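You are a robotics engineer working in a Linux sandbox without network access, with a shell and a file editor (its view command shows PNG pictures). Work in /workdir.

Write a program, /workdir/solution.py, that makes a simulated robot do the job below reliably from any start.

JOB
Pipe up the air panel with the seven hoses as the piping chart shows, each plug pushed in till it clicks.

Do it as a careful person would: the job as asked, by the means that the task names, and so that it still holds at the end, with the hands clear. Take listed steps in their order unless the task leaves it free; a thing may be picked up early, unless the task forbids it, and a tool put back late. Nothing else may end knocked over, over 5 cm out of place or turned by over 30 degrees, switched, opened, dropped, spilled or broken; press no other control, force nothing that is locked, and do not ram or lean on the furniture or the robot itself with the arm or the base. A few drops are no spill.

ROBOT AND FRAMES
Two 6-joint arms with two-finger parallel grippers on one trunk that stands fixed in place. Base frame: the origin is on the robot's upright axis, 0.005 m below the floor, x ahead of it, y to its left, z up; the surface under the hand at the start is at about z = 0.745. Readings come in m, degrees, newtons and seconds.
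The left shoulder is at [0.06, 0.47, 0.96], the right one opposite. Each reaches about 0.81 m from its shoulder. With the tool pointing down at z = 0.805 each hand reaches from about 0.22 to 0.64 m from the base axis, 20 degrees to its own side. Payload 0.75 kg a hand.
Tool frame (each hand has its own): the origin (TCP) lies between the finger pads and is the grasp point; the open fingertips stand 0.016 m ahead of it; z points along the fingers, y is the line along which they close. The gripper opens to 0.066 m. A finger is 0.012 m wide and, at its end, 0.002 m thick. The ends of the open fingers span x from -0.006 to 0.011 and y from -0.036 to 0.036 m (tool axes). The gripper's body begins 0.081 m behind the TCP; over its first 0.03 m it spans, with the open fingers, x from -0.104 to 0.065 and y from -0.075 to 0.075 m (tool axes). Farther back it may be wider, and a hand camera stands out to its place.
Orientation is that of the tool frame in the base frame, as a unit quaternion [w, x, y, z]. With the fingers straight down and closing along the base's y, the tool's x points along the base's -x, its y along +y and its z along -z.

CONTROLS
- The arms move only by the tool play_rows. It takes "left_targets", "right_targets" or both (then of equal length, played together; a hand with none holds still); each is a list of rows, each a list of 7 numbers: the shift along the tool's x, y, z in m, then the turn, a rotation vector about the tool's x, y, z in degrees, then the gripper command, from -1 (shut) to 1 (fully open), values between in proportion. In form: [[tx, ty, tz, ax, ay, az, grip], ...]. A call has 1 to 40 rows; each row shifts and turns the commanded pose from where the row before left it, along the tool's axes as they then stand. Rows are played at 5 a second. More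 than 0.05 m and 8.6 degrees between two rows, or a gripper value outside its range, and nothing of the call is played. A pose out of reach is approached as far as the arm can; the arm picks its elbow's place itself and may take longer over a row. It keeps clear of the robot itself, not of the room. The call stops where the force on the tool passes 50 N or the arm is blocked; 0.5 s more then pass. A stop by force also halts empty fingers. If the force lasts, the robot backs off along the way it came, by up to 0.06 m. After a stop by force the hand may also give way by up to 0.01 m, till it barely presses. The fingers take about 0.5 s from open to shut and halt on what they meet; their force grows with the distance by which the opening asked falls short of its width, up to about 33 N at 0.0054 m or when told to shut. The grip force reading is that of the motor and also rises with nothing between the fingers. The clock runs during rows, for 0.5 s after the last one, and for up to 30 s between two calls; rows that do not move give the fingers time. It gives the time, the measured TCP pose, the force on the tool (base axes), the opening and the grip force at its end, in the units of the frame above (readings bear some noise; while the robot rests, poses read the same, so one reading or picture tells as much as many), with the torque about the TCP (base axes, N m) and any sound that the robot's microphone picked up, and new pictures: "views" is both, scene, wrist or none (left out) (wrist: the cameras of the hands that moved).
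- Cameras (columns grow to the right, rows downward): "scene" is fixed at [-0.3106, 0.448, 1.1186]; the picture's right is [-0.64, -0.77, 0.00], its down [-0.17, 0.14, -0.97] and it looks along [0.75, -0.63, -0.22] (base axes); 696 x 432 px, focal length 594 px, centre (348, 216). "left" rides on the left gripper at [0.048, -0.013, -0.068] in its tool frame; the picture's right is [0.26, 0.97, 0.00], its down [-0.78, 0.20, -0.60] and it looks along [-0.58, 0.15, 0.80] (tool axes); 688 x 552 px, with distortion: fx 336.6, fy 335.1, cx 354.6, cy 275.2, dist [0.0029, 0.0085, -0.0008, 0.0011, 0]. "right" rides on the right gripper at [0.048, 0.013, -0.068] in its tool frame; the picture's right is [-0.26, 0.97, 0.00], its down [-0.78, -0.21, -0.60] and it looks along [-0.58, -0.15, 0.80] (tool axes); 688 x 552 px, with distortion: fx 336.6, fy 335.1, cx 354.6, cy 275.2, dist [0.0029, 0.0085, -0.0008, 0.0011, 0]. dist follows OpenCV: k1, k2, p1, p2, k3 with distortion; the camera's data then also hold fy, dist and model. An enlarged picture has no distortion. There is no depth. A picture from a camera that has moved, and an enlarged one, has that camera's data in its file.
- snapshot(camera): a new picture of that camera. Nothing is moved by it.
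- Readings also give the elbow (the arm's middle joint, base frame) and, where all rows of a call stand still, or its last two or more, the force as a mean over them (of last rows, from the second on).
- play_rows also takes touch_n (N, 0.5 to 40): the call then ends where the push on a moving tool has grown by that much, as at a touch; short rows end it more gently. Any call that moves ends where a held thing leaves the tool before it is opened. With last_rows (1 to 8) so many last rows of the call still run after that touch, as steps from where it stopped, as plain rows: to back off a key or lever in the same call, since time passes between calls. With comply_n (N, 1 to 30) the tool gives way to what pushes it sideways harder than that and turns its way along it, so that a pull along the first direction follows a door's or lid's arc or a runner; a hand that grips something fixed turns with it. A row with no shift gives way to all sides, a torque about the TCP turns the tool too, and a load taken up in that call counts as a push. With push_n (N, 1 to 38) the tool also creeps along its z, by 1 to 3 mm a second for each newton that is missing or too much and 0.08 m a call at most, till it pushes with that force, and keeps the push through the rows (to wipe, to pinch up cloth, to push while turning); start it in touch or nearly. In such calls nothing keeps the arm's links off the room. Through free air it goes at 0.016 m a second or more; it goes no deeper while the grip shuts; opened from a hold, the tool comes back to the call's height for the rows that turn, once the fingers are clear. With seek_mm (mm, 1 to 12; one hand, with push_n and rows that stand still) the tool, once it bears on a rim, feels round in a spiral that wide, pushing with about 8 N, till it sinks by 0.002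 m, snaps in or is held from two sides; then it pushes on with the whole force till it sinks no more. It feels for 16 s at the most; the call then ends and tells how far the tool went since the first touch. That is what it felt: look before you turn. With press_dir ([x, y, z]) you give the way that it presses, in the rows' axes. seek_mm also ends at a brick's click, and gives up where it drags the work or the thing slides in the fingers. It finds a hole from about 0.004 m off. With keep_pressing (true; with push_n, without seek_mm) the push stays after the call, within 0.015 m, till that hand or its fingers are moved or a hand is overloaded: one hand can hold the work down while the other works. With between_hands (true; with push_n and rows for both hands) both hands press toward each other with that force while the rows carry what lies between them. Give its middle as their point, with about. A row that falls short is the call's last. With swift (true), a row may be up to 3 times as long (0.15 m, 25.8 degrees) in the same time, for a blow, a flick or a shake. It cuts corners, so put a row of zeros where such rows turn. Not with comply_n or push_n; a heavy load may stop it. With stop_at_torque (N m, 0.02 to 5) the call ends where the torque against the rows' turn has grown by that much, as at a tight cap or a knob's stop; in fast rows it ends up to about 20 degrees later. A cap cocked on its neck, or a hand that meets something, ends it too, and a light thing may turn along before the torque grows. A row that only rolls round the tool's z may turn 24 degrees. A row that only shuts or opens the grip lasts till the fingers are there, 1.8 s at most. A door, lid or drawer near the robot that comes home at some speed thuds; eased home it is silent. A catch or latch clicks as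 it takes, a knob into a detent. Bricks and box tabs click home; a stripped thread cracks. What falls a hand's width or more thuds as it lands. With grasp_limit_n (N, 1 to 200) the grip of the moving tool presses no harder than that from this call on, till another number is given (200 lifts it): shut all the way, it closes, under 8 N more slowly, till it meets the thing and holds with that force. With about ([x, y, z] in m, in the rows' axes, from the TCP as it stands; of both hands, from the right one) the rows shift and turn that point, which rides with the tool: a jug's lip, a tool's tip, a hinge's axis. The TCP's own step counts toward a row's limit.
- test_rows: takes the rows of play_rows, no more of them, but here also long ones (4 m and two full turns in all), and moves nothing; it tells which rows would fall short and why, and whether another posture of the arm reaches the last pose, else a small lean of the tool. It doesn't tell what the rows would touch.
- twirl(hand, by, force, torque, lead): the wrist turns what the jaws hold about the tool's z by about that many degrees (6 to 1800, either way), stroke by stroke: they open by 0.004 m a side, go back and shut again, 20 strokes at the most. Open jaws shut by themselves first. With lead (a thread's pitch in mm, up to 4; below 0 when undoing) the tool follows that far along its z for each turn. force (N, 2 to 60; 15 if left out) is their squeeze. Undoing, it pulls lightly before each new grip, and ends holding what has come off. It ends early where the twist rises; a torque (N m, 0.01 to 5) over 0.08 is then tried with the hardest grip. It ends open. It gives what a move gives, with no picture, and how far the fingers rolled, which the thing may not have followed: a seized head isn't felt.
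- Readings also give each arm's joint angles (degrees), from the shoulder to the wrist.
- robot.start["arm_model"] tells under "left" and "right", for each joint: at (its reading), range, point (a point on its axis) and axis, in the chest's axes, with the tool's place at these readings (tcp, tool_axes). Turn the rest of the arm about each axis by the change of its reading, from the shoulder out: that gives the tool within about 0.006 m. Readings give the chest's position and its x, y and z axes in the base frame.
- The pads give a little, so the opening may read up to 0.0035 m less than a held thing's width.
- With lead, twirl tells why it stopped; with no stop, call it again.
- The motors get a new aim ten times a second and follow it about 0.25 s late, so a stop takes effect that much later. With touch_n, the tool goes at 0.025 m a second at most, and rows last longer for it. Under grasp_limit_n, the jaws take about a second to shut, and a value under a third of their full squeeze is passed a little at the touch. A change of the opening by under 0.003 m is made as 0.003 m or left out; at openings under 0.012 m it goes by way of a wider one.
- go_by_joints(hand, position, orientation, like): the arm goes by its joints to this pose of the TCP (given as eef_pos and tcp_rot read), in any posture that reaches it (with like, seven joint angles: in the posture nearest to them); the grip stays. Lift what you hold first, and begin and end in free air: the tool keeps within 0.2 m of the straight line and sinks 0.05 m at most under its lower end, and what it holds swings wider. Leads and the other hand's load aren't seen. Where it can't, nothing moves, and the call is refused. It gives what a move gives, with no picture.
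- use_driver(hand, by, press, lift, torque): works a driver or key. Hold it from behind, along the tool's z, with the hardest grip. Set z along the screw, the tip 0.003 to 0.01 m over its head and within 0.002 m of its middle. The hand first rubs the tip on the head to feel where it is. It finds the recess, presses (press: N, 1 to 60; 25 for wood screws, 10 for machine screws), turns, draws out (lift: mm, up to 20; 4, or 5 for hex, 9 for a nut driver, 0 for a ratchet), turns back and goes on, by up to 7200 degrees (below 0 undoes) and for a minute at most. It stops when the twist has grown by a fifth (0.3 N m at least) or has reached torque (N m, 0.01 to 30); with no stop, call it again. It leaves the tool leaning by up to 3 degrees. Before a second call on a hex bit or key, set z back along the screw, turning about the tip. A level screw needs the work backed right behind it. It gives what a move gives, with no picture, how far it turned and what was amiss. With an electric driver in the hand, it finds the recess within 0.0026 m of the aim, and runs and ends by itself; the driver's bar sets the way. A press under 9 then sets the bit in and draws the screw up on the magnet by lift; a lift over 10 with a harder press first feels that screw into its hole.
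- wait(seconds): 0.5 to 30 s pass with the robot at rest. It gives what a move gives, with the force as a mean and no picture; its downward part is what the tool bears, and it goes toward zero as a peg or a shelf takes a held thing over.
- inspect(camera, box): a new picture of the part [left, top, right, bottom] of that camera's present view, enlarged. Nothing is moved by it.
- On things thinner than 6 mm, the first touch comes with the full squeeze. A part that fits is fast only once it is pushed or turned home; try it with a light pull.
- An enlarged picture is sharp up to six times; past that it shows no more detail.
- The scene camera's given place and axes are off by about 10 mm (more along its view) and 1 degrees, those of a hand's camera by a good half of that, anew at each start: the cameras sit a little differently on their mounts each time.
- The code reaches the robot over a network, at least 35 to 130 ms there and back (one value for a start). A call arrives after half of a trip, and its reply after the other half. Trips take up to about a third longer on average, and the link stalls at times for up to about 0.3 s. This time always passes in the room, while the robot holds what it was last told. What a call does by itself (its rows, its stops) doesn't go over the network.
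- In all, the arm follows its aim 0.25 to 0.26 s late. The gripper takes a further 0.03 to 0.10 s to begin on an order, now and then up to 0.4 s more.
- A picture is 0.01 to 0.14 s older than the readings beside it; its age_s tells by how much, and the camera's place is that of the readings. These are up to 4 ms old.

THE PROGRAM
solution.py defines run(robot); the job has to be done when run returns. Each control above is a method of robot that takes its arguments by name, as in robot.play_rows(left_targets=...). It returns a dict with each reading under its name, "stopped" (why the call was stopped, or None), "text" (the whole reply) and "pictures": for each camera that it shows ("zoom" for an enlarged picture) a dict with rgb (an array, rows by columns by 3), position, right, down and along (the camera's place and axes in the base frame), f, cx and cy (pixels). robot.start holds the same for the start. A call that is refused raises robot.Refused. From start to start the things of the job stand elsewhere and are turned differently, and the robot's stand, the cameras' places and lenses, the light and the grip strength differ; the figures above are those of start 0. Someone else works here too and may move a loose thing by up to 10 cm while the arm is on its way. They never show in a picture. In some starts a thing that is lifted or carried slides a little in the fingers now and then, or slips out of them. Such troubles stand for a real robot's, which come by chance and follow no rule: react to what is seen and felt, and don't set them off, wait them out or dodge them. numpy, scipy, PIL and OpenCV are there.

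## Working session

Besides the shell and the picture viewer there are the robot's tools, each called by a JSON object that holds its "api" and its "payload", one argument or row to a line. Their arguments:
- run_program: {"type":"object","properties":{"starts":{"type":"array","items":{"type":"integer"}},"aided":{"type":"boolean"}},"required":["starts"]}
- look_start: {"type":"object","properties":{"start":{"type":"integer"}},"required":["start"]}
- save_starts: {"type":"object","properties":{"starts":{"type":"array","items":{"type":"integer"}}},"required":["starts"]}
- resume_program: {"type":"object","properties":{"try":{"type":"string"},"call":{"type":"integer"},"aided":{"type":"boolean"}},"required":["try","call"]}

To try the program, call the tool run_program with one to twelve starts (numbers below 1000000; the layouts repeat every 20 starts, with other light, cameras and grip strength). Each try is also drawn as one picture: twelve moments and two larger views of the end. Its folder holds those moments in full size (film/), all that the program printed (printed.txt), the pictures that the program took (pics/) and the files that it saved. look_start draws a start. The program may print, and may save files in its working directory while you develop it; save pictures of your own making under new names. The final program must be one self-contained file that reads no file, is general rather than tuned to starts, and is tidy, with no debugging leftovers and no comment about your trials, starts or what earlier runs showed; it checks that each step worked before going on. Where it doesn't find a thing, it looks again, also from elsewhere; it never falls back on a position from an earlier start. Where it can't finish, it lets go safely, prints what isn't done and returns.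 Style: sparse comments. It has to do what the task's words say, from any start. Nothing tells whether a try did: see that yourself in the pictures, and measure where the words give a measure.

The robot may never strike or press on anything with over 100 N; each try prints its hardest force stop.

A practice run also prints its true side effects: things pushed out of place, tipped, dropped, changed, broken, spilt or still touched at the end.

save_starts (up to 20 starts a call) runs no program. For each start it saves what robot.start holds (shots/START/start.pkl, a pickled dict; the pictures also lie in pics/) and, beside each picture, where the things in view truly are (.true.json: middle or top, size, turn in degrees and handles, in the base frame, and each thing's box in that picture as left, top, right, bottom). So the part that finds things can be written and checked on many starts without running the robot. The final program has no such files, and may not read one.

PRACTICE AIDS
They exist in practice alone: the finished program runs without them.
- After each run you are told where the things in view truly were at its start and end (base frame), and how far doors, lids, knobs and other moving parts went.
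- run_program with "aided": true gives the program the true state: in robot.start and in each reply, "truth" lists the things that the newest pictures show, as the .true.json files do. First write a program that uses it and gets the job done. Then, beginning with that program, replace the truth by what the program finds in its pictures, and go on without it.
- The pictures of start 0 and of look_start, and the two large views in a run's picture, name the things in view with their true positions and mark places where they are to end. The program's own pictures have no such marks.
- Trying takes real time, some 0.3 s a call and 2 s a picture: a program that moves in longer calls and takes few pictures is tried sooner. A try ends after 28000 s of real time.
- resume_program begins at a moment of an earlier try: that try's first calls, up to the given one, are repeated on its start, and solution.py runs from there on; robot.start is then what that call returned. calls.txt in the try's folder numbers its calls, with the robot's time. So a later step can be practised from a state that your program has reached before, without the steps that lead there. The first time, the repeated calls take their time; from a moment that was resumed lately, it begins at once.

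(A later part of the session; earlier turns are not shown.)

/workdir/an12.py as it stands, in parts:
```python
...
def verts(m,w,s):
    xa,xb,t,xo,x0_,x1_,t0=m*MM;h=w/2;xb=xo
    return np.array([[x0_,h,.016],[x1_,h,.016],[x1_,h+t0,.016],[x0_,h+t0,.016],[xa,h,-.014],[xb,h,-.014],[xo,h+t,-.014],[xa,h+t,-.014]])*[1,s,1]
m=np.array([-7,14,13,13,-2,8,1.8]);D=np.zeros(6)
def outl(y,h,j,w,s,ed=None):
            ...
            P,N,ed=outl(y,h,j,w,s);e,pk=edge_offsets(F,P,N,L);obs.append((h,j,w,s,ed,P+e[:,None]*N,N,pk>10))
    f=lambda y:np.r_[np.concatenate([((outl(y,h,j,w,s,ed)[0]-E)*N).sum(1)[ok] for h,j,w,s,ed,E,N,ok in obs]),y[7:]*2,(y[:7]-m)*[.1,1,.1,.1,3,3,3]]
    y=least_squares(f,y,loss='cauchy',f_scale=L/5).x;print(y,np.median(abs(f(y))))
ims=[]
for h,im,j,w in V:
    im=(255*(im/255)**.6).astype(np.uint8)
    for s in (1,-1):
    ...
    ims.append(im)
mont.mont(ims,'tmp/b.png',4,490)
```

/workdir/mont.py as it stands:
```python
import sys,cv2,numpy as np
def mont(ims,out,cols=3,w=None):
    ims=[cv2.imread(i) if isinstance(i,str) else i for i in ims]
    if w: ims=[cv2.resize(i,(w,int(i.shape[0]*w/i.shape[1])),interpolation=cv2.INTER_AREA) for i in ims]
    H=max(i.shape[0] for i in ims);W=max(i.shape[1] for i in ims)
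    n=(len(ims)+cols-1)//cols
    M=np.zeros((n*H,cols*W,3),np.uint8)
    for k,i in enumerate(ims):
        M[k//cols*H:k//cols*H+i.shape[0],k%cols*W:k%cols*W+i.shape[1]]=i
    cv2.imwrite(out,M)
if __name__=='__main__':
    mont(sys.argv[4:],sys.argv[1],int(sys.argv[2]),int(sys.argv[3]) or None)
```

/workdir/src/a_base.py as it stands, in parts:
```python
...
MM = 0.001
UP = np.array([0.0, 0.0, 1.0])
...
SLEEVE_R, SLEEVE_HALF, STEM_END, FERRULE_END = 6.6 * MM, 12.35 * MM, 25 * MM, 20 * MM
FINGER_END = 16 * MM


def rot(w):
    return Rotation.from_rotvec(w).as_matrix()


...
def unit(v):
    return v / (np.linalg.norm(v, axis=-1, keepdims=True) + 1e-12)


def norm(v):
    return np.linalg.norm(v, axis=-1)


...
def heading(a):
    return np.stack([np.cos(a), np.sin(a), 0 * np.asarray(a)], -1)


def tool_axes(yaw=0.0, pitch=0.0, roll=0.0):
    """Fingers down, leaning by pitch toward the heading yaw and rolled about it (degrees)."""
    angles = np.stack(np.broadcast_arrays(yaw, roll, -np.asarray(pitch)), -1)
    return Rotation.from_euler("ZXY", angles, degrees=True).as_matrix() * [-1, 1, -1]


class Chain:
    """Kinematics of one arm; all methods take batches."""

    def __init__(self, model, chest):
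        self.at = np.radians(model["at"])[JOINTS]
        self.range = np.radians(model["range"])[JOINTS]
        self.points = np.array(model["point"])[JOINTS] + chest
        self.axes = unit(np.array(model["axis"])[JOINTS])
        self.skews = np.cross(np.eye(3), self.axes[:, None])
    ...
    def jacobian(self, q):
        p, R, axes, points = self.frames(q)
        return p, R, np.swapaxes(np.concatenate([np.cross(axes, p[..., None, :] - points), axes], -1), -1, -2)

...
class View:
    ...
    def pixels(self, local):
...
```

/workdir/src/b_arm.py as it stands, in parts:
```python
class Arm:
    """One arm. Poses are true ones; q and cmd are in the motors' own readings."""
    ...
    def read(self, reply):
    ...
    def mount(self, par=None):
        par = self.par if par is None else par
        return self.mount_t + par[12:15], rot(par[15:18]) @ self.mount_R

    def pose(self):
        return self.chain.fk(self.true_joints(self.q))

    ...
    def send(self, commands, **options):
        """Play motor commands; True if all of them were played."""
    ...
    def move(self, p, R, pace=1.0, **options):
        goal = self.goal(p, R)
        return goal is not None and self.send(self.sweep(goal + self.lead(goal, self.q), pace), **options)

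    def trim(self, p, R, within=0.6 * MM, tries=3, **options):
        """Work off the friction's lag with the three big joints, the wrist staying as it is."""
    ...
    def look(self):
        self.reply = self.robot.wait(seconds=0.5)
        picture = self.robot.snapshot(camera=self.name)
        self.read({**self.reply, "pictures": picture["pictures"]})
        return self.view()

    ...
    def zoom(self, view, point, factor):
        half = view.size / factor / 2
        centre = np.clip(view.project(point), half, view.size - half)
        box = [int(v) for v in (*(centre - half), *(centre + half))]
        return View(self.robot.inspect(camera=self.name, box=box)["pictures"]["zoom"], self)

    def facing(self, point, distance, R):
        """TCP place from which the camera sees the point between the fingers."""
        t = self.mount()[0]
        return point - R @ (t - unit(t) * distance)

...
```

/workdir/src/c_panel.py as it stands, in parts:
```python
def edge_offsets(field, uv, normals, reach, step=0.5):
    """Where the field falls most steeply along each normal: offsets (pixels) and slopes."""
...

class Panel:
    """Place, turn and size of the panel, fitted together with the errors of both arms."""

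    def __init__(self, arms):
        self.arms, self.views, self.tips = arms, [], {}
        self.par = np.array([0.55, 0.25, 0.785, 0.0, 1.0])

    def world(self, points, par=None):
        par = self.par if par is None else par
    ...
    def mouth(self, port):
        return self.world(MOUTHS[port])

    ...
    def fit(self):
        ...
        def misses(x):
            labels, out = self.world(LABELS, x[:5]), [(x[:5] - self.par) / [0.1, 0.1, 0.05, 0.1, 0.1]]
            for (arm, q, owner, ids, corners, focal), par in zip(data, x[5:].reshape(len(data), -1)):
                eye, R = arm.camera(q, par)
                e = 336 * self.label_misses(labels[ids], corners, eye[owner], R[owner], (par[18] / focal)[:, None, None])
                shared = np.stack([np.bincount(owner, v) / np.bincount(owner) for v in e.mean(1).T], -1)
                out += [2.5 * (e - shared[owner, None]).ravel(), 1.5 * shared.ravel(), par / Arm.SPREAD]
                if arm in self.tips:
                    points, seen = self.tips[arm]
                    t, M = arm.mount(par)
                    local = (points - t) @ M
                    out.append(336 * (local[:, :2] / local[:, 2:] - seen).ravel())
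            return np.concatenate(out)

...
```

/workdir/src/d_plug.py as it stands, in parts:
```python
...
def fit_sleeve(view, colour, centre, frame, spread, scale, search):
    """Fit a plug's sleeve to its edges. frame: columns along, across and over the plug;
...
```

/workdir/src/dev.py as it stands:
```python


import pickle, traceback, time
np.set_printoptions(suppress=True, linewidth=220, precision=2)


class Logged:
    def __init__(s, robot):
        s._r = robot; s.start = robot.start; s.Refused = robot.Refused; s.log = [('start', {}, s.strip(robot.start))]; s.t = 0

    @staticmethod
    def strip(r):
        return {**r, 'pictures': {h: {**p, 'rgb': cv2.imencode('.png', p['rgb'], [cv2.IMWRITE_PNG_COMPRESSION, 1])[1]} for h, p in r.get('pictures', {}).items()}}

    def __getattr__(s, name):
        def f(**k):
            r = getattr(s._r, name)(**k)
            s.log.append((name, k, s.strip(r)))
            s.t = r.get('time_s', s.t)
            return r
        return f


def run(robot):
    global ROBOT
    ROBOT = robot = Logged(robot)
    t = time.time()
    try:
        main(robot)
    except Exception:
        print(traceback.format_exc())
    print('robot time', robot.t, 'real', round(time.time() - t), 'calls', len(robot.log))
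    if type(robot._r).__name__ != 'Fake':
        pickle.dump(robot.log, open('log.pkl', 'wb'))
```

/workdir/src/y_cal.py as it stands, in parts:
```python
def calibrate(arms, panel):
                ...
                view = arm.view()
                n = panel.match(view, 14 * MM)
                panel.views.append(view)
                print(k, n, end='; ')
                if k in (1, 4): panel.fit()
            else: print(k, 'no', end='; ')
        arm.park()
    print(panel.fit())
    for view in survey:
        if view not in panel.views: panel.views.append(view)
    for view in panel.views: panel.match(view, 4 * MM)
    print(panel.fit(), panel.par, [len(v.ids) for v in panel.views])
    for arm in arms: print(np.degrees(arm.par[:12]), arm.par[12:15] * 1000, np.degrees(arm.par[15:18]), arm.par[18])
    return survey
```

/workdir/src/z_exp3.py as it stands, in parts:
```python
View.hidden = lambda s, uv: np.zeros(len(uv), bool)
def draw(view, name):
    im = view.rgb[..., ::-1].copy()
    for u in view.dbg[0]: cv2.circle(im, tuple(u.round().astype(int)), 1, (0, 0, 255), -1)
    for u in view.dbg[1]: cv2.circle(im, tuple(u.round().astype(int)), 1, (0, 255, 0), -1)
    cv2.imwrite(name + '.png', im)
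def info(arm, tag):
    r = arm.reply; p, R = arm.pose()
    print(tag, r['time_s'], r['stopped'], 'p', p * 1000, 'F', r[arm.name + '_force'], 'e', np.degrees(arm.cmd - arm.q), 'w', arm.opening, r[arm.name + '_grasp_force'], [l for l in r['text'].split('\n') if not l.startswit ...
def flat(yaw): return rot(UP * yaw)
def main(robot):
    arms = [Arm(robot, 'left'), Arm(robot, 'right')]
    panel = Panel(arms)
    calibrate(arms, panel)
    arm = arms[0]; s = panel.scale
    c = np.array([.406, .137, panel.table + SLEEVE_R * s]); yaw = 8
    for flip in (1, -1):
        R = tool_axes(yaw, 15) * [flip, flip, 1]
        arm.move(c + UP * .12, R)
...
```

View /workdir/tmp/b.png

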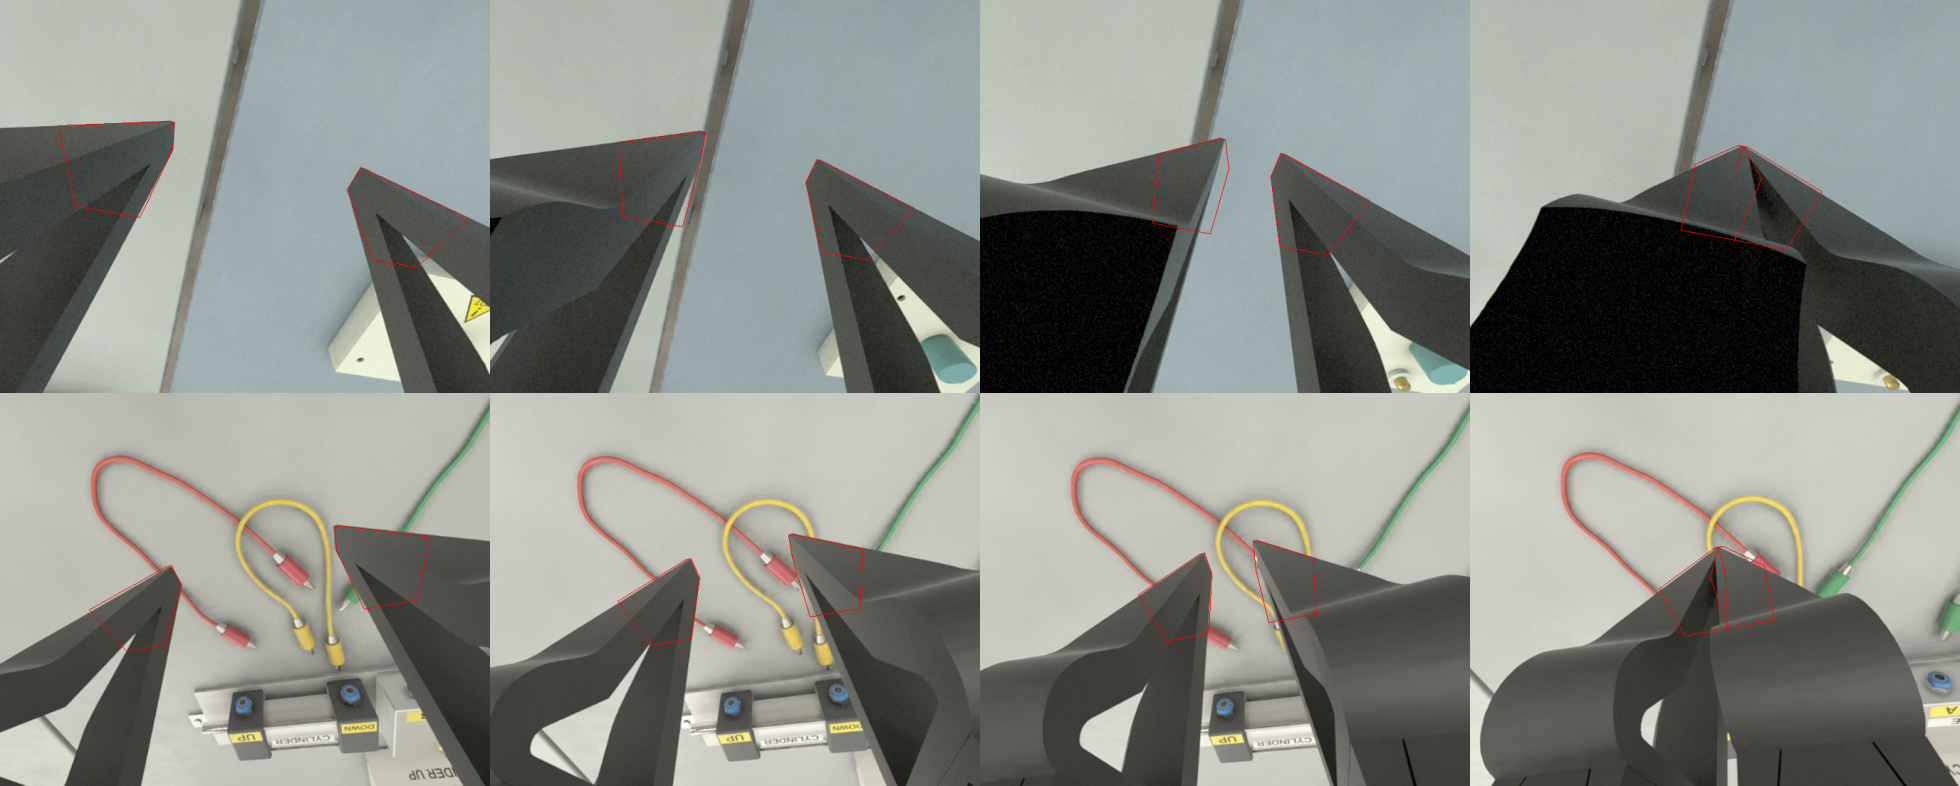

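```bash
cd /workdir && python - <<'E'
s=open('an12.py').read()
s=s.replace("xa,xb,t,xo,x0_,x1_,t0=m*MM;h=w/2;xb=xo","xa,k,t,xo,x0_,x1_,t0=m*MM;h=w/2;xb=xo")
s=s.replace("[xa,h,-.014],[xb,h,-.014]","[xa,h+k,-.014],[xb,h+k,-.014]")
s=s.replace("[-7,14,13,13,-2,8,1.8]","[-8,1,15,14,-2,8,1.8]").replace("[.1,1,.1,.1,3,3,3]","[.1,.1,.1,.1,3,3,3]").replace(".6).astype",".8).astype")
s=s.replace("mont.mont(ims,'tmp/b.png',4,490)","mont.mont([i[130:380,130:560] for i in ims[:3]+ims[4:7]],'tmp/b.png',3,640)")
open('an12.py','w').write(s)
E
python an12.py
```

```text
dict_keys(['position', 'right', 'down', 'along', 'f', 'cx', 'cy', 'fy', 'dist', 'model', 'age_s'])
[-12.15   2.85  16.08  13.84  -1.78   7.92   2.31   0.08  -0.02  -0.1   -0.39  -0.28   0.99] 0.46917808538713607
[-13.59   3.56  16.02  13.81  -1.76   7.93   2.25   0.04   0.    -0.07  -0.41  -0.35   1.01] 0.41557819291295417
[-13.62   3.58  15.94  13.84  -1.76   7.92   2.27   0.04   0.    -0.08  -0.38  -0.35   1.02] 0.4228781424493093
[-13.55   3.57  15.82  13.9   -1.75   7.91   2.38   0.07  -0.    -0.09  -0.33  -0.35   1.03] 0.4104972723912448
[-13.37   3.55  15.29  14.16  -1.67   7.89   2.76   0.17  -0.    -0.1   -0.17  -0.36   1.03] 0.36146653836835574
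```

View /workdir/tmp/b.png

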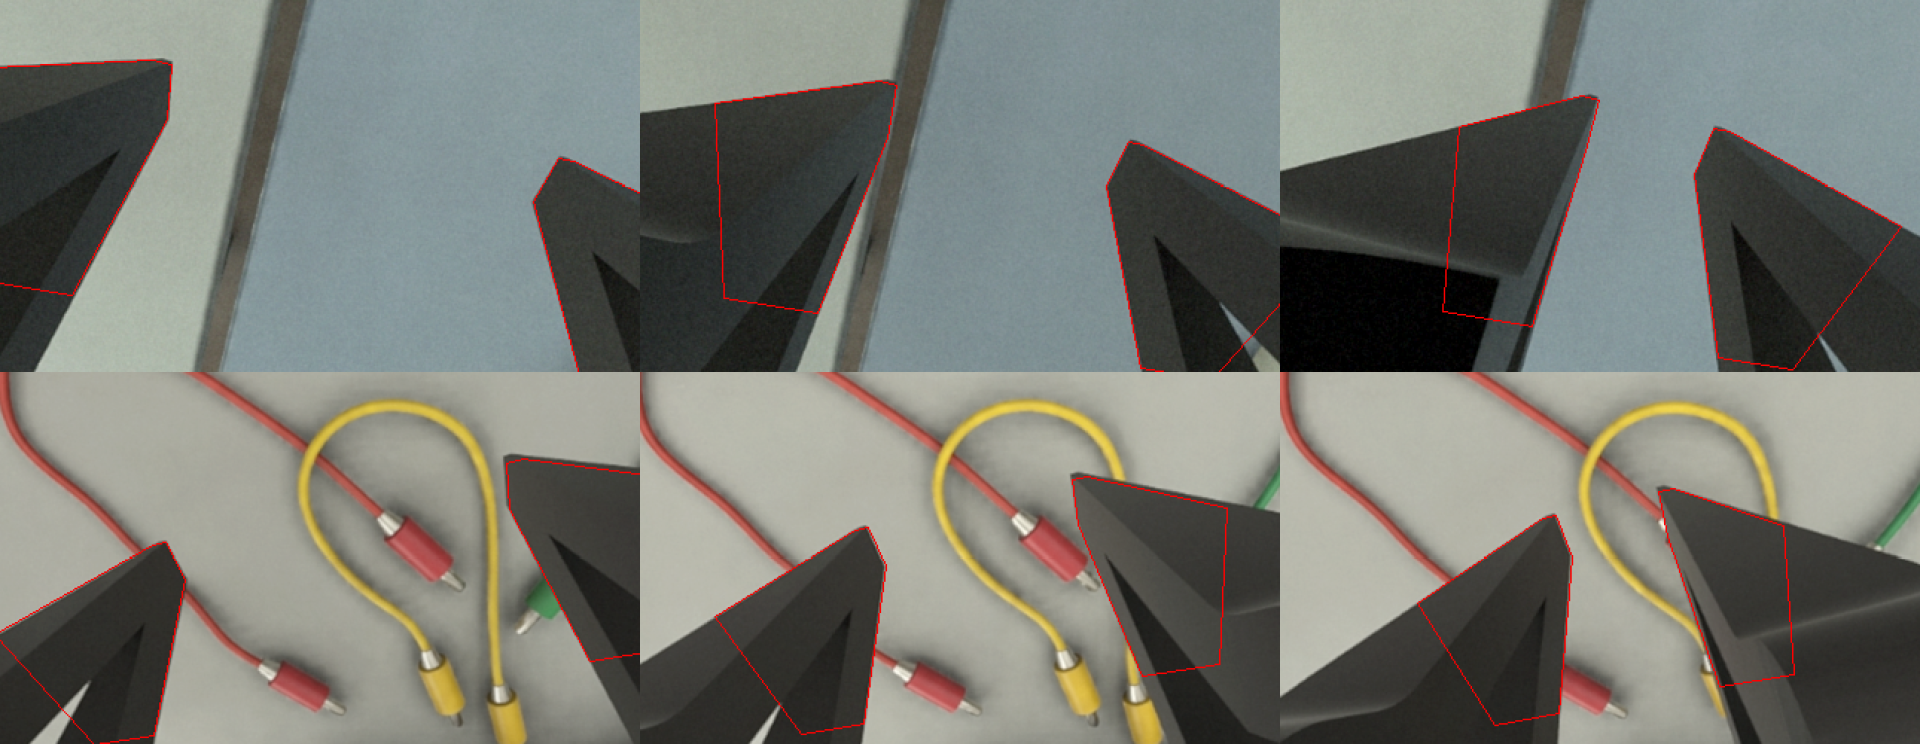

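```bash
cd /workdir && python - <<'E'
s=open('src/a_base.py').read()
s=s.replace("""FINGER_END = 16 * MM
""","""# One finger in tool axes, from its inner face outward: its end, and a section farther back.
FINGER = np.array([[-1.8, 0, 16], [8, 0, 16], [8, 2, 16], [-1.8, 2, 16],
                   [-13.5, 3.6, -14], [13.9, 3.6, -14], [13.9, 16, -14], [-13.5, 16, -14]]) * MM
""")
s=s.replace("""class Chain:""","""def fingers(opening, length=1.0):
    one = np.r_[FINGER[:4], FINGER[:4] + length * (FINGER[4:] - FINGER[:4])] + [0, opening / 2, 0]
    return np.array([one, one * [1, -1, 1]])


class Chain:""")
s+='''
    def hidden(self, uv):
        t, M = self.arm.mount()
        hulls = [cv2.convexHull(np.float32(f)) for f in self.pixels((fingers(self.opening, 1.5) - t) @ M)]
        return np.array([max(cv2.pointPolygonTest(h, (float(u), float(v)), True) for h in hulls)
                         for u, v in uv]) > -0.005 * self.focal[0]
'''
open('src/a_base.py','w').write(s)
s=open('src/c_panel.py').read()
s=s.replace("""class Panel:""",'''def find_fingertips(arm, views):
    """The fingertips' corners in tool axes and where the camera sees them; also the fingers' mask."""
    view = views[0]
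    light = np.percentile([v.rgb.max(2) for v in views], 65, axis=0).astype(np.float32)
    level = np.median(light[:120])
    shade = -np.minimum(cv2.GaussianBlur(light, (0, 0), 0.8), 0.85 * level)
    arm.blind = cv2.dilate(np.uint8(light < 0.55 * level), np.ones((9, 9), np.uint8)) > 0
    t, M = arm.mount()
    shape = fingers(view.opening, 0.6)

    def corners(d):
        return (shape - t - d[:3]) @ rot(d[3:]) @ M

    edges = []
    for k, uv in enumerate(view.pixels(corners(np.zeros(6)))):
        hull = cv2.convexHull(np.float32(uv), returnPoints=False).ravel()
        edges += [(k, a, b) for a, b in zip(hull, np.roll(hull, 1)) if min(a, b) < 4 and norm(uv[a] - uv[b]) > 15]
    k, a, b = np.repeat(edges, 10, axis=0).T
    part = np.tile(np.linspace(0.15, 0.85, 10), len(edges))[:, None]

    def outline(d):
        uv = view.pixels(corners(d))
        normals = unit(uv[k, b] - uv[k, a])[:, ::-1] * [1, -1]
        normals *= np.sign((normals * (uv[k, a] - uv.mean(1)[k])).sum(1))[:, None]
        return uv[k, a] + part * (uv[k, b] - uv[k, a]), normals

    d = np.zeros(6)
    for reach in (24, 12, 5, 3):
        uv, normals = outline(d)
        seen = uv + edge_offsets(shade, uv, normals, reach)[0][:, None] * normals
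        fit = least_squares(lambda x: np.r_[((outline(x)[0] - seen) * normals).sum(1), x[:3] / 0.01, x[3:] / 0.005],
                            d, x_scale=MM, loss="cauchy", f_scale=reach / 4)
        d = fit.x
    local = corners(d)[:, :2].reshape(-1, 3)
    return (shape[:, :2].reshape(-1, 3), local[:, :2] / local[:, 2:]) if np.median(np.abs(fit.fun)) < 1.5 else None


class Panel:''')
s=s.replace("if arm in self.tips:","if self.tips.get(arm):").replace("out.append(336 * (local","out.append(2 * 336 * (local")
open('src/c_panel.py','w').write(s)
s=open('src/y_cal.py').read()
s=s.replace("""    for view in survey:
        if view not in panel.views: panel.views.append(view)
""","""    for view in survey:
        if view not in panel.views: panel.views.append(view)
    for arm in arms: panel.tips[arm] = find_fingertips(arm, [v for v in panel.views if v.arm is arm]); print(panel.tips[arm] is not None)
""")
open('src/y_cal.py','w').write(s)
s=open('src/z_exp3.py').read()
s=s[s.index('def draw'):s.index('def main')]
open('src/y_dbg.py','w').write(s)
E
cat > src/z_exp4.py <<'E'
def in_hand(arm, colour, hold, s, name, search=.004):
    v = arm.view(); p, R = arm.pose()
    c, a = p + R @ hold[0], R @ hold[1]
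    z = arm.zoom(v, c, 3)
    frame = np.array([a, R[:, 1], np.cross(a, R[:, 1])]).T
    c, a, sc = fit_sleeve(z, colour, c, frame, np.array([.004, .0005, .003, .15, .02]), s, search); draw(z, name)
    hold = R.T @ (c - p), R.T @ a
    print(name, 'hold', hold[0] * 1000, 'pitch', np.degrees(np.arctan2(hold[1][2], -hold[1][0])).round(1), 'yaw', np.degrees(hold[1][1]).round(1), round(sc, 2))
    return hold
def state(arm, panel, port, hold, tag=''):
    r = arm.reply; p, R = arm.pose(); Rp = rot(UP * panel.par[3])
    tip = p + R @ (hold[0] + hold[1] * STEM_END * panel.scale); a = Rp.T @ R @ hold[1]
    J = arm.chain.jacobian(arm.q)[2]
    print(tag, 'tip', (tip - panel.mouth(port)) @ Rp * 1000, 'ang', np.degrees(a[1:]), 'F', np.array(r[arm.name + '_force']), 'e', np.degrees(arm.cmd - arm.q), 'tau', -J.T @ np.r_[r[arm.name + '_force'], r[arm.name + '_moment']], r['stopped'] or '', [l for l in r['text'].split('\n') if not l.startswith(('left', 'right', 'chest', 'time'))] or '')
def pick(arm, panel, colour, c, yaw, pitch, name):
    s = panel.scale
    R = tool_axes(yaw, pitch)
    arm.grip = 0.2
    arm.move(c + UP * .12, R)
    arm.move(c + UP * .03 - R @ [.003, 0, .011], R, views='wrist')
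    v = arm.zoom(arm.view(), c, 2.5)
    c, a, sc = fit_sleeve(v, colour, c, flat(np.radians(yaw)), np.array([.01, .01, .003, .01, .3]), s, .008); draw(v, name)
    print(c * 1000, a, sc, panel.table + SLEEVE_R * s)
    yaw = np.degrees(np.arctan2(a[1], a[0])); R = tool_axes(yaw, pitch)
    arm.grip = -0.2
    p = c - R @ [.001, 0, .0125]
    arm.move(p + UP * .012, R)
    arm.move(p + UP * .001, R, pace=.1)
    print(arm.trim(p, R), p * 1000); info(arm, 'trim')
    p1, R1 = arm.pose()
    hold = R1.T @ (c - p1) * [1, 0, 1], unit(R1.T @ heading(np.radians(yaw)) * [1, 0, 1])
    print('expected', hold[0] * 1000, np.degrees(np.arctan2(hold[1][2], -hold[1][0])))
    arm.grip = -1
    arm.send([arm.cmd], views='wrist')
    hold = in_hand(arm, colour, hold, s, name + 'shut')
    arm.move(p + UP * .06, R, pace=.4, views='wrist')
    return in_hand(arm, colour, hold, s, name + 'lift')
def aligned(panel, port, hold, roll, depth):
    y = unit(np.array([0, 1., 0]) - hold[1] * hold[1][1])
    H = np.array([hold[1], y, np.cross(hold[1], y)]).T
    R = rot(UP * panel.par[3]) @ rot([np.radians(roll), 0, 0]) @ H.T
    return panel.mouth(port) + panel.inward * (depth - STEM_END * panel.scale) - R @ hold[0], R
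def main(robot):
    arms = [Arm(robot, 'left'), Arm(robot, 'right')]
    panel = Panel(arms)
    calibrate(arms, panel)
    arm = arms[0]; s = panel.scale
    for colour, c, yaw, port in (('blue', [.406, .133], 8, 0), ('yellow', [.473, .054], -6, 4)):
        hold = pick(arm, panel, colour, np.r_[c, panel.table + SLEEVE_R * s], yaw, 15, colour)
        roll = -10 if port == 0 else -20
        arm.move(*aligned(panel, port, hold, roll, -.025), pace=.4, views='wrist')
        hold = in_hand(arm, colour, hold, s, colour + 'front')
        p, R = aligned(panel, port, hold, roll, -.004)
        arm.move(p, R, pace=.15); state(arm, panel, port, hold, 'near')
        arm.trim(p, R); state(arm, panel, port, hold, 'trim')
        arm.look(); in_hand(arm, colour, hold, s, colour + 'near', .001)
        for d in np.r_[0:16:2, 16:60:4] * MM:
            arm.move(*aligned(panel, port, hold, roll, d), pace=.1); state(arm, panel, port, hold, int(d * 1000))
            if 'click' in arm.reply['text']: break
        arm.look(); in_hand(arm, colour, hold, s, colour + 'in', .003)
        arm.move(*aligned(panel, port, hold, roll, .011), pace=.2); state(arm, panel, port, hold, 'relax')
        arm.grip = -0.3
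        arm.send([arm.cmd])
        p, R = arm.pose()
        arm.move(p - R[:, 2] * .04, R, pace=.3, views='wrist')
        arm.grip = 1
        R = tool_axes(-60, 0, -10)
        arm.move(arm.facing(panel.mouth(port), .14, R), R, views='wrist'); arm.zoom(arm.view(), panel.mouth(port), 3)
E
cat src/a_base.py src/b_arm.py src/c_panel.py src/d_plug.py src/y_cal.py src/y_dbg.py src/z_exp4.py src/dev.py > solution.py; python replay.py 008 | cut -c1-200 | head -12
```

```text
guess True [ 0.53  0.18  0.79 -0.01  1.09] [[], [], [0, 1, 2, 3, 4, 5], [13, 12, 11, 10], [11, 10, 9, 8, 7, 6], [8, 7, 6, 5, 4, 3]]
0 1; 1 2; 2 3; 3 no; 4 5; 5 5; 6 no; 7 7; 8 3; 9 6; 0 1; 1 4; 2 3; 3 3; 4 7; 5 3; 6 10; 7 5; 8 2; 9 3; 0.3938544933590055
True
True
0.39805704159127653 [ 0.53  0.16  0.79 -0.02  1.04] [6, 4, 6, 6, 1, 2, 3, 5, 5, 7, 3, 6, 1, 4, 3, 3, 7, 3, 10, 5, 2, 3, 0, 0]
[ 0.07  0.86 -2.2   1.69 -1.55 -1.24 -0.   -0.13  0.65  0.35 -0.09 -0.07] [-8.69 -2.52  7.29] [0.03 0.57 0.32] 0.24374009136702382
[-1.45 -0.58  0.03  1.46  2.2  -3.34 -0.    0.01  0.09 -0.07  0.09  0.05] [ 2.23  0.65 -2.44] [0.33 0.31 0.62] 0.09392497214957717
[406.92 127.94 753.34] [ 0.99  0.12 -0.05] 0.9318181818181818 0.7522190948816626
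0.003958039200896575 [404.67 127.66 765.67]
trim 91.2 None p [406.34 127.59 769.26] F [0.4, -0.6, 0.6] e [ 1.19  2.47 -0.68 -0.43  0.09 -0.09] w 0.0261 0.0 []
expected [ 3.55  0.   15.53] 15.106252540344839
DIVERGED at 39 wait play_rows
```

{"api": "run_program", "payload": {
  "starts": [0]
}}

```text
start 0: the program ran to its end; ended at 192 s after 125 calls; force stops 0; side effects: none; picture: runs/009_start0/film.png
truly, at the start (base frame, m): blue hose middle [0.36, -0.168, 0.748]; blue plug middle [0.478, -0.146, 0.752], turned -102.0 degrees; blue plug middle [0.469, -0.238, 0.752], turned -118.0 degrees; blue hose middle [0.314, 0.054, 0.748]; blue plug middle [0.406, 0.137, 0.752], turned -82.0 degrees; blue plug middle [0.442, -0.013, 0.752], turned -110.0 degrees; yellow hose middle [0.392, 0.091, 0.748]; yellow plug middle [0.489, 0.085, 0.752], turned -104.0 degrees; yellow plug middle [0.473, 0.059, 0.752], turned -96.0 degrees; yellow hose middle [0.378, -0.426, 0.75]; yellow plug middle [0.477, -0.399, 0.752], turned -85.0 degrees; yellow plug middle [0.451, -0.426, 0.752], turned -79.0 degrees; yellow hose middle [0.361, -0.089, 0.748]; yellow plug middle [0.43, -0.04, 0.752], turned -76.0 degrees; yellow plug middle [0.459, -0.069, 0.752], turned -68.0 degrees; red hose middle [0.33, -0.517, 0.748]
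truly, at the end (base frame, m): blue hose middle [0.36, -0.168, 0.748]; blue plug middle [0.478, -0.146, 0.752], turned -102.0 degrees; blue plug middle [0.469, -0.238, 0.752], turned -118.0 degrees; blue hose middle [0.361, 0.102, 0.748]; blue plug middle [0.49, 0.155, 0.752], turned -85.0 degrees; blue plug middle [0.443, -0.012, 0.752], turned -129.0 degrees; yellow hose middle [0.398, 0.018, 0.749]; yellow plug middle [0.489, 0.079, 0.752], turned -66.0 degrees; yellow plug middle [0.484, -0.036, 0.752], turned -102.0 degrees; yellow hose middle [0.378, -0.426, 0.75]; yellow plug middle [0.477, -0.399, 0.752], turned -85.0 degrees; yellow plug middle [0.451, -0.426, 0.752], turned -79.0 degrees; yellow hose middle [0.361, -0.089, 0.748]; yellow plug middle [0.43, -0.04, 0.752], turned -76.0 degrees; yellow plug middle [0.459, -0.069, 0.752], turned -68.0 degrees; red hose middle [0.33, -0.517, 0.748]
.7 ] F [-10.    7.5   1.9] e [-0.91  0.23 -0.18 -0.59 -1.19 -0.22] tau [-1.68 -0.88 -2.81 -0.4  -2.13 -0.06]  
10 tip [ 1.45 -5.93  0.41] ang [-0.62 -0.81] F [-11.6   7.5   2.8] e [-1.16 -0.02  0.1  -0.62 -1.31 -0.31] tau [-2.5  -0.44 -2.71 -0.58 -2.22 -0.05]  
12 tip [ 1.77 -6.79  0.3 ] ang [-0.81 -0.86] F [-11.4   7.3   2.2] e [-1.31  0.06 -0.07 -0.65 -1.29 -0.25] tau [-2.5  -0.74 -2.79 -0.62 -2.17 -0.06]  
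14 tip [ 1.79 -8.12 -0.28] ang [-0.93 -1.04] F [-13.6   8.5   2.4] e [-1.48 -0.01  0.   -0.75 -1.44 -0.29] tau [-3.09 -1.07 -3.4  -0.73 -2.64 -0.05]  
16 tip [ 1.71 -8.89 -0.85] ang [-1.14 -1.18] F [-13.2   9.2   2.4] e [-1.64  0.03 -0.14 -0.79 -1.53 -0.23] tau [-2.58 -1.16 -3.5  -0.62 -2.74 -0.07]  
20 tip [ 12.14 -10.82   4.41] ang [-1.05 -0.13] F [-5.8  3.5  0.7] e [-1.39 -0.15  0.78 -0.59 -1.02 -0.1 ] tau [-1.35 -0.59 -1.45 -0.36 -1.1  -0.04]  
24 tip [ 13.54 -11.42   3.5 ] ang [-1.28 -0.43] F [-8.9  6.8  1.5] e [-1.57 -0.19  0.81 -0.63 -1.43 -0.07] tau [-1.47 -0.89 -2.39 -0.3  -1.93 -0.01]  
28 tip [ 13.66 -12.79   2.16] ang [-1.41 -0.78] F [-11.7   7.1   3.5] e [-1.85 -0.1   0.46 -0.74 -1.5  -0.22] tau [-2.68  0.07 -2.16 -0.67 -2.16 -0.08]  
32 tip [ 13.43 -14.43   0.71] ang [-1.68 -1.18] F [-13.9   9.5   2. ] e [-2.17 -0.09  0.29 -0.84 -1.79 -0.28] tau [-2.73 -1.49 -3.52 -0.7  -2.9  -0.12]  
36 tip [ 13.78 -16.77  -0.98] ang [-1.96 -1.62] F [-18.1  11.1   3.7] e [-2.44 -0.34  0.56 -1.13 -2.18 -0.23] tau [-4.2  -1.08 -3.83 -1.05 -3.54 -0.09]  
40 tip [ 13.64 -18.98  -2.57] ang [-2.07 -1.89] F [-20.4  12.    3.7] e [-2.8  -0.29  0.2  -1.16 -2.1  -0.52] tau [-4.93 -1.46 -4.29 -1.21 -3.93 -0.13]  
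44 tip [ 13.96 -21.28  -3.77] ang [-2.37 -2.23] F [-22.1  13.7   3.7] e [-3.11 -0.51  0.52 -1.25 -2.57 -0.56] tau [-5.11 -1.96 -4.8  -1.31 -4.46 -0.15]  
48 tip [ 13.73 -24.03  -5.15] ang [-2.75 -2.58] F [-23.4  13.7   4.1] e [-3.46 -0.75  0.82 -1.39 -3.   -0.56] tau [-5.83 -1.85 -4.68 -1.5  -4.6  -0.14]  
52 tip [ 13.76 -27.25  -6.54] ang [-3.09 -2.95] F [-25.3  14.4   5. ] e [-3.82 -1.35  1.86 -1.5  -3.81 -0.67] tau [-6.5  -1.57 -4.49 -1.76 -4.86 -0.21]  
56 tip [ 14.03 -29.09  -7.3 ] ang [-3.39 -3.16] F [-25.4  15.7   5. ] e [-4.1  -1.14  1.33 -1.61 -3.69 -0.66] tau [-6.04 -1.81 -4.58 -1.62 -5.1  -0.19]  
yellowin hold [ 0.64  0.19 13.1 ] pitch 15.1 yaw 1.0 0.92
relax tip [  6.53 -10.65   4.51] ang [-0.92  0.26] F [  7.  -12.2  -3.5] e [-1.21 -1.97  2.14 -0.48 -0.7   0.35] tau [-1.86  0.05  2.55 -0.39  2.23  0.15]  
robot time 191.5 real 210 calls 126
```

```bash
cd /workdir && sed -n '8,32p;38,52p' runs/009_start0/printed.txt | cut -c1-150; D=runs/009_start0; python mont.py tmp/b.png 4 490 $D/blue.png $D/bluefront.png $D/bluenear.png $D/bluein.png $D/yellow.png $D/yellowfront.png $D/yellownear.png $D/yellowin.png
```

```text
[407.23 127.43 753.55] [ 0.99  0.12 -0.04] 0.9318181818181818 0.7529649723557934
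0.0035289930334298785 [404.98 127.15 765.89]
trim 91.9 None p [407.16 124.77 767.31] F [-1.3, 2.0, 1.4] e [ 0.28  0.46  0.06 -0.53 -0.33  0.2 ] w 0.0261 0.1 []
expected [ 3.15  0.   13.38] 14.988952488147811
blueshut hold [ 3.45  0.17 13.67] pitch 15.9 yaw 0.1 0.85
bluelift hold [ 3.46  0.16 13.6 ] pitch 16.0 yaw 0.3 0.85
bluefront hold [ 3.48  0.14 13.56] pitch 16.1 yaw 0.3 0.85
near tip [-5.79 -2.1  -1.99] ang [-0.01 -0.87] F [-3.1  1.9  0.7] e [-0.38  0.19 -0.02 -1.17 -0.5   0.77] tau [-0.13 -0.24 -1.15 -0.06 -0.63 -0.01]  
trim tip [-4.57  0.49 -1.06] ang [ 0.38 -0.39] F [ 1.6 -0.5  0.7] e [-0.45  0.57  0.35 -0.76  0.26  0.29] tau [ 0.27  0.6   0.78  0.05  0.31 -0.01]  
bluenear hold [ 3.5   0.13 13.47] pitch 16.1 yaw 0.4 0.84
0 tip [-1.17 -0.44 -1.02] ang [-0.04 -0.38] F [-3.6  2.2  1.4] e [-0.4   0.43 -0.37 -0.69 -0.18  0.52] tau [-0.17  0.07 -1.13 -0.06 -0.65  0.01]  
2 tip [ 0.7  -1.9  -0.99] ang [-0.04 -0.37] F [-2.7  2.6  1.4] e [-0.56  0.32 -0.17 -0.59 -0.46  0.29] tau [ 0.27  0.15 -0.94  0.08 -0.58  0.02]  
4 tip [ 3.25 -2.67 -0.36] ang [-0.14 -0.18] F [-2.8  0.8  0.6] e [-0.53  0.29 -0.23 -0.86 -0.15  0.2 ] tau [-0.47 -0.24 -0.94 -0.09 -0.57 -0.01]  
6 tip [ 3.23 -2.62 -1.56] ang [ 0.05 -0.44] F [-4.2  2.1  1.4] e [-0.63  0.4  -0.52 -0.97  0.09  0.36] tau [-0.4  -0.07 -1.34 -0.09 -0.79  0.02]  
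8 tip [ 3.43 -2.54 -2.74] ang [-0.05 -0.75] F [-6.1  2.1  0.1] e [-0.73  0.35 -0.59 -0.96 -0.19 -0.05] tau [-0.9  -0.99 -2.28 -0.27 -1.14 -0.04]  
10 tip [ 3.43 -2.69 -3.4 ] ang [-0.2  -1.01] F [-9.1  2.8  2.4] e [-0.89  0.38 -0.69 -0.85 -0.68 -0.12] tau [-1.51 -0.32 -2.7  -0.44 -1.57 -0.05]  
12 tip [ 3.37 -3.65 -4.97] ang [-0.4 -1.4] F [-11.    4.1   1.9] e [-1.08  0.21 -0.59 -0.89 -1.09 -0.08] tau [-1.59 -0.92 -3.65 -0.4  -1.99  0.01]  
14 tip [ 3.24 -4.54 -4.17] ang [-0.34 -1.58] F [-7.   1.5 -1.7] e [-1.22 -1.13 -0.89 -1.19 -1.1  -0.1 ] tau [-1.48 -2.19 -3.12 -0.4  -1.5  -0.  ]  
16 tip [ 3.28 -6.67 -5.58] ang [-1.02 -1.64] F [-14.1   4.1   3.1] e [-1.45  0.37 -1.01 -1.41 -0.96  0.5 ] tau [-2.56 -0.85 -4.34 -0.62 -2.51  0.01]  
20 tip [ 3.53 -7.95 -8.01] ang [-1.01 -2.15] F [-16.3   5.6   4.3] e [-1.82  0.21 -1.11 -1.23 -1.34  0.4 ] tau [-2.63 -0.68 -4.94 -0.63 -2.93  0.03]  
24 tip [14.99 -9.21 -3.39] ang [-0.66 -1.02] F [-8.9  2.5  1.8] e [-1.51  0.17 -0.4  -1.07 -0.68 -0.18] tau [-1.61 -0.53 -2.66 -0.44 -1.53 -0.04]  
28 tip [15.02 -9.52 -4.48] ang [-0.89 -1.38] F [-12.    3.9   2.3] e [-1.77  0.36 -0.9  -0.99 -0.85 -0.26] tau [-1.96 -0.86 -3.74 -0.51 -2.15 -0.03]  
32 tip [ 15.15 -10.62  -6.71] ang [-0.92 -2.05] F [-16.6   4.    3.5] e [-2.02  0.27 -1.03 -1.25 -1.29 -0.34] tau [-3.36 -0.92 -4.8  -0.84 -2.85 -0.02
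36 tip [ 15.24 -11.59  -8.34] ang [-1.09 -2.55] F [-19.    6.6   5.1] e [-2.27  0.32 -1.37 -1.41 -1.53 -0.33] tau [-2.98 -0.68 -5.57 -0.75 -3.43 -0.02
40 tip [ 15.4  -13.08 -10.74] ang [-1.3  -3.14] F [-22.9   7.5   6.6] e [-2.56  0.17 -1.47 -1.55 -1.93 -0.33] tau [-3.76 -0.6  -6.5  -1.03 -4.12 -0.09
relax tip [ 9.42 -9.29  3.03] ang [-0.68 -0.14] F [ 5.6 -7.6 -1.9] e [-1.03 -1.23  1.47 -1.33 -0.62  0.92] tau [-1.67  0.52  2.78 -0.31  1.64  0.11]  
[472.24  50.69 753.78] [ 1.   -0.08 -0.03] 0.9090909090909091 0.7529649723557934
0.001752301076082808 [469.98  50.89 766.11]
trim 147.6 None p [469.89  49.33 766.9 ] F [0.1, 0.5, 0.9] e [ 0.28  0.13  1.33 -0.44 -0.96  0.23] w 0.0261 0.1 []
expected [ 1.18  0.   13.27] 14.71232350379661
yellowshut hold [ 0.66  0.15 13.  ] pitch 16.0 yaw 0.7 0.87
yellowlift hold [ 0.73  0.14 12.89] pitch 16.2 yaw 0.8 0.74
yellowfront hold [ 0.5   0.22 13.4 ] pitch 15.0 yaw 0.7 0.87
near tip [-4.89 -2.26  3.17] ang [ 0.38 -0.64] F [-4.   4.6  0.4] e [-0.48 -0.07  0.72 -0.14 -1.21 -0.63] tau [ 0.01 -0.77 -1.63 -0.   -1.08 -0.05]  
trim tip [-3.29 -0.94  0.02] ang [ 0.19 -0.46] F [ 4.9 -5.6 -2.2] e [-0.5  -1.63  1.17 -0.23 -0.64 -0.13] tau [ 0.07 -0.14  1.38 -0.01  1.18 -0.01]  
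yellownear hold [ 0.55  0.19 13.23] pitch 15.5 yaw 0.7 0.96
0 tip [ 0.52 -1.35  3.67] ang [ 0.17 -0.17] F [-4.3  4.6  0.6] e [-0.37  0.15  0.19 -0.47 -0.74 -0.32] tau [-0.11 -0.66 -1.59 -0.06 -1.09 -0.07]  
2 tip [-0.62  1.11 -1.56] ang [ 0.   -0.66] F [-4.   4.1  0.7] e [-0.45  0.06  0.54 -0.37 -0.94 -0.27] tau [-0.2  -0.52 -1.4  -0.05 -0.98 -0.03]  
4 tip [ 1.64 -1.72  0.63] ang [-0.15 -0.52] F [-7.6  6.7  1. ] e [-0.63 -0.25  0.63 -0.2  -1.55 -0.4 ] tau [-0.83 -1.02 -2.46 -0.23 -1.72 -0.07]  
6 tip [ 1.56 -2.15  0.7 ] ang [ 0.05 -0.66] F [ 1.5 -3.4 -0.9] e [-0.74 -1.23  0.85  0.06 -1.01 -0.63] tau [-0.68 -0.08  0.59 -0.17  0.47 -0.01]  
```

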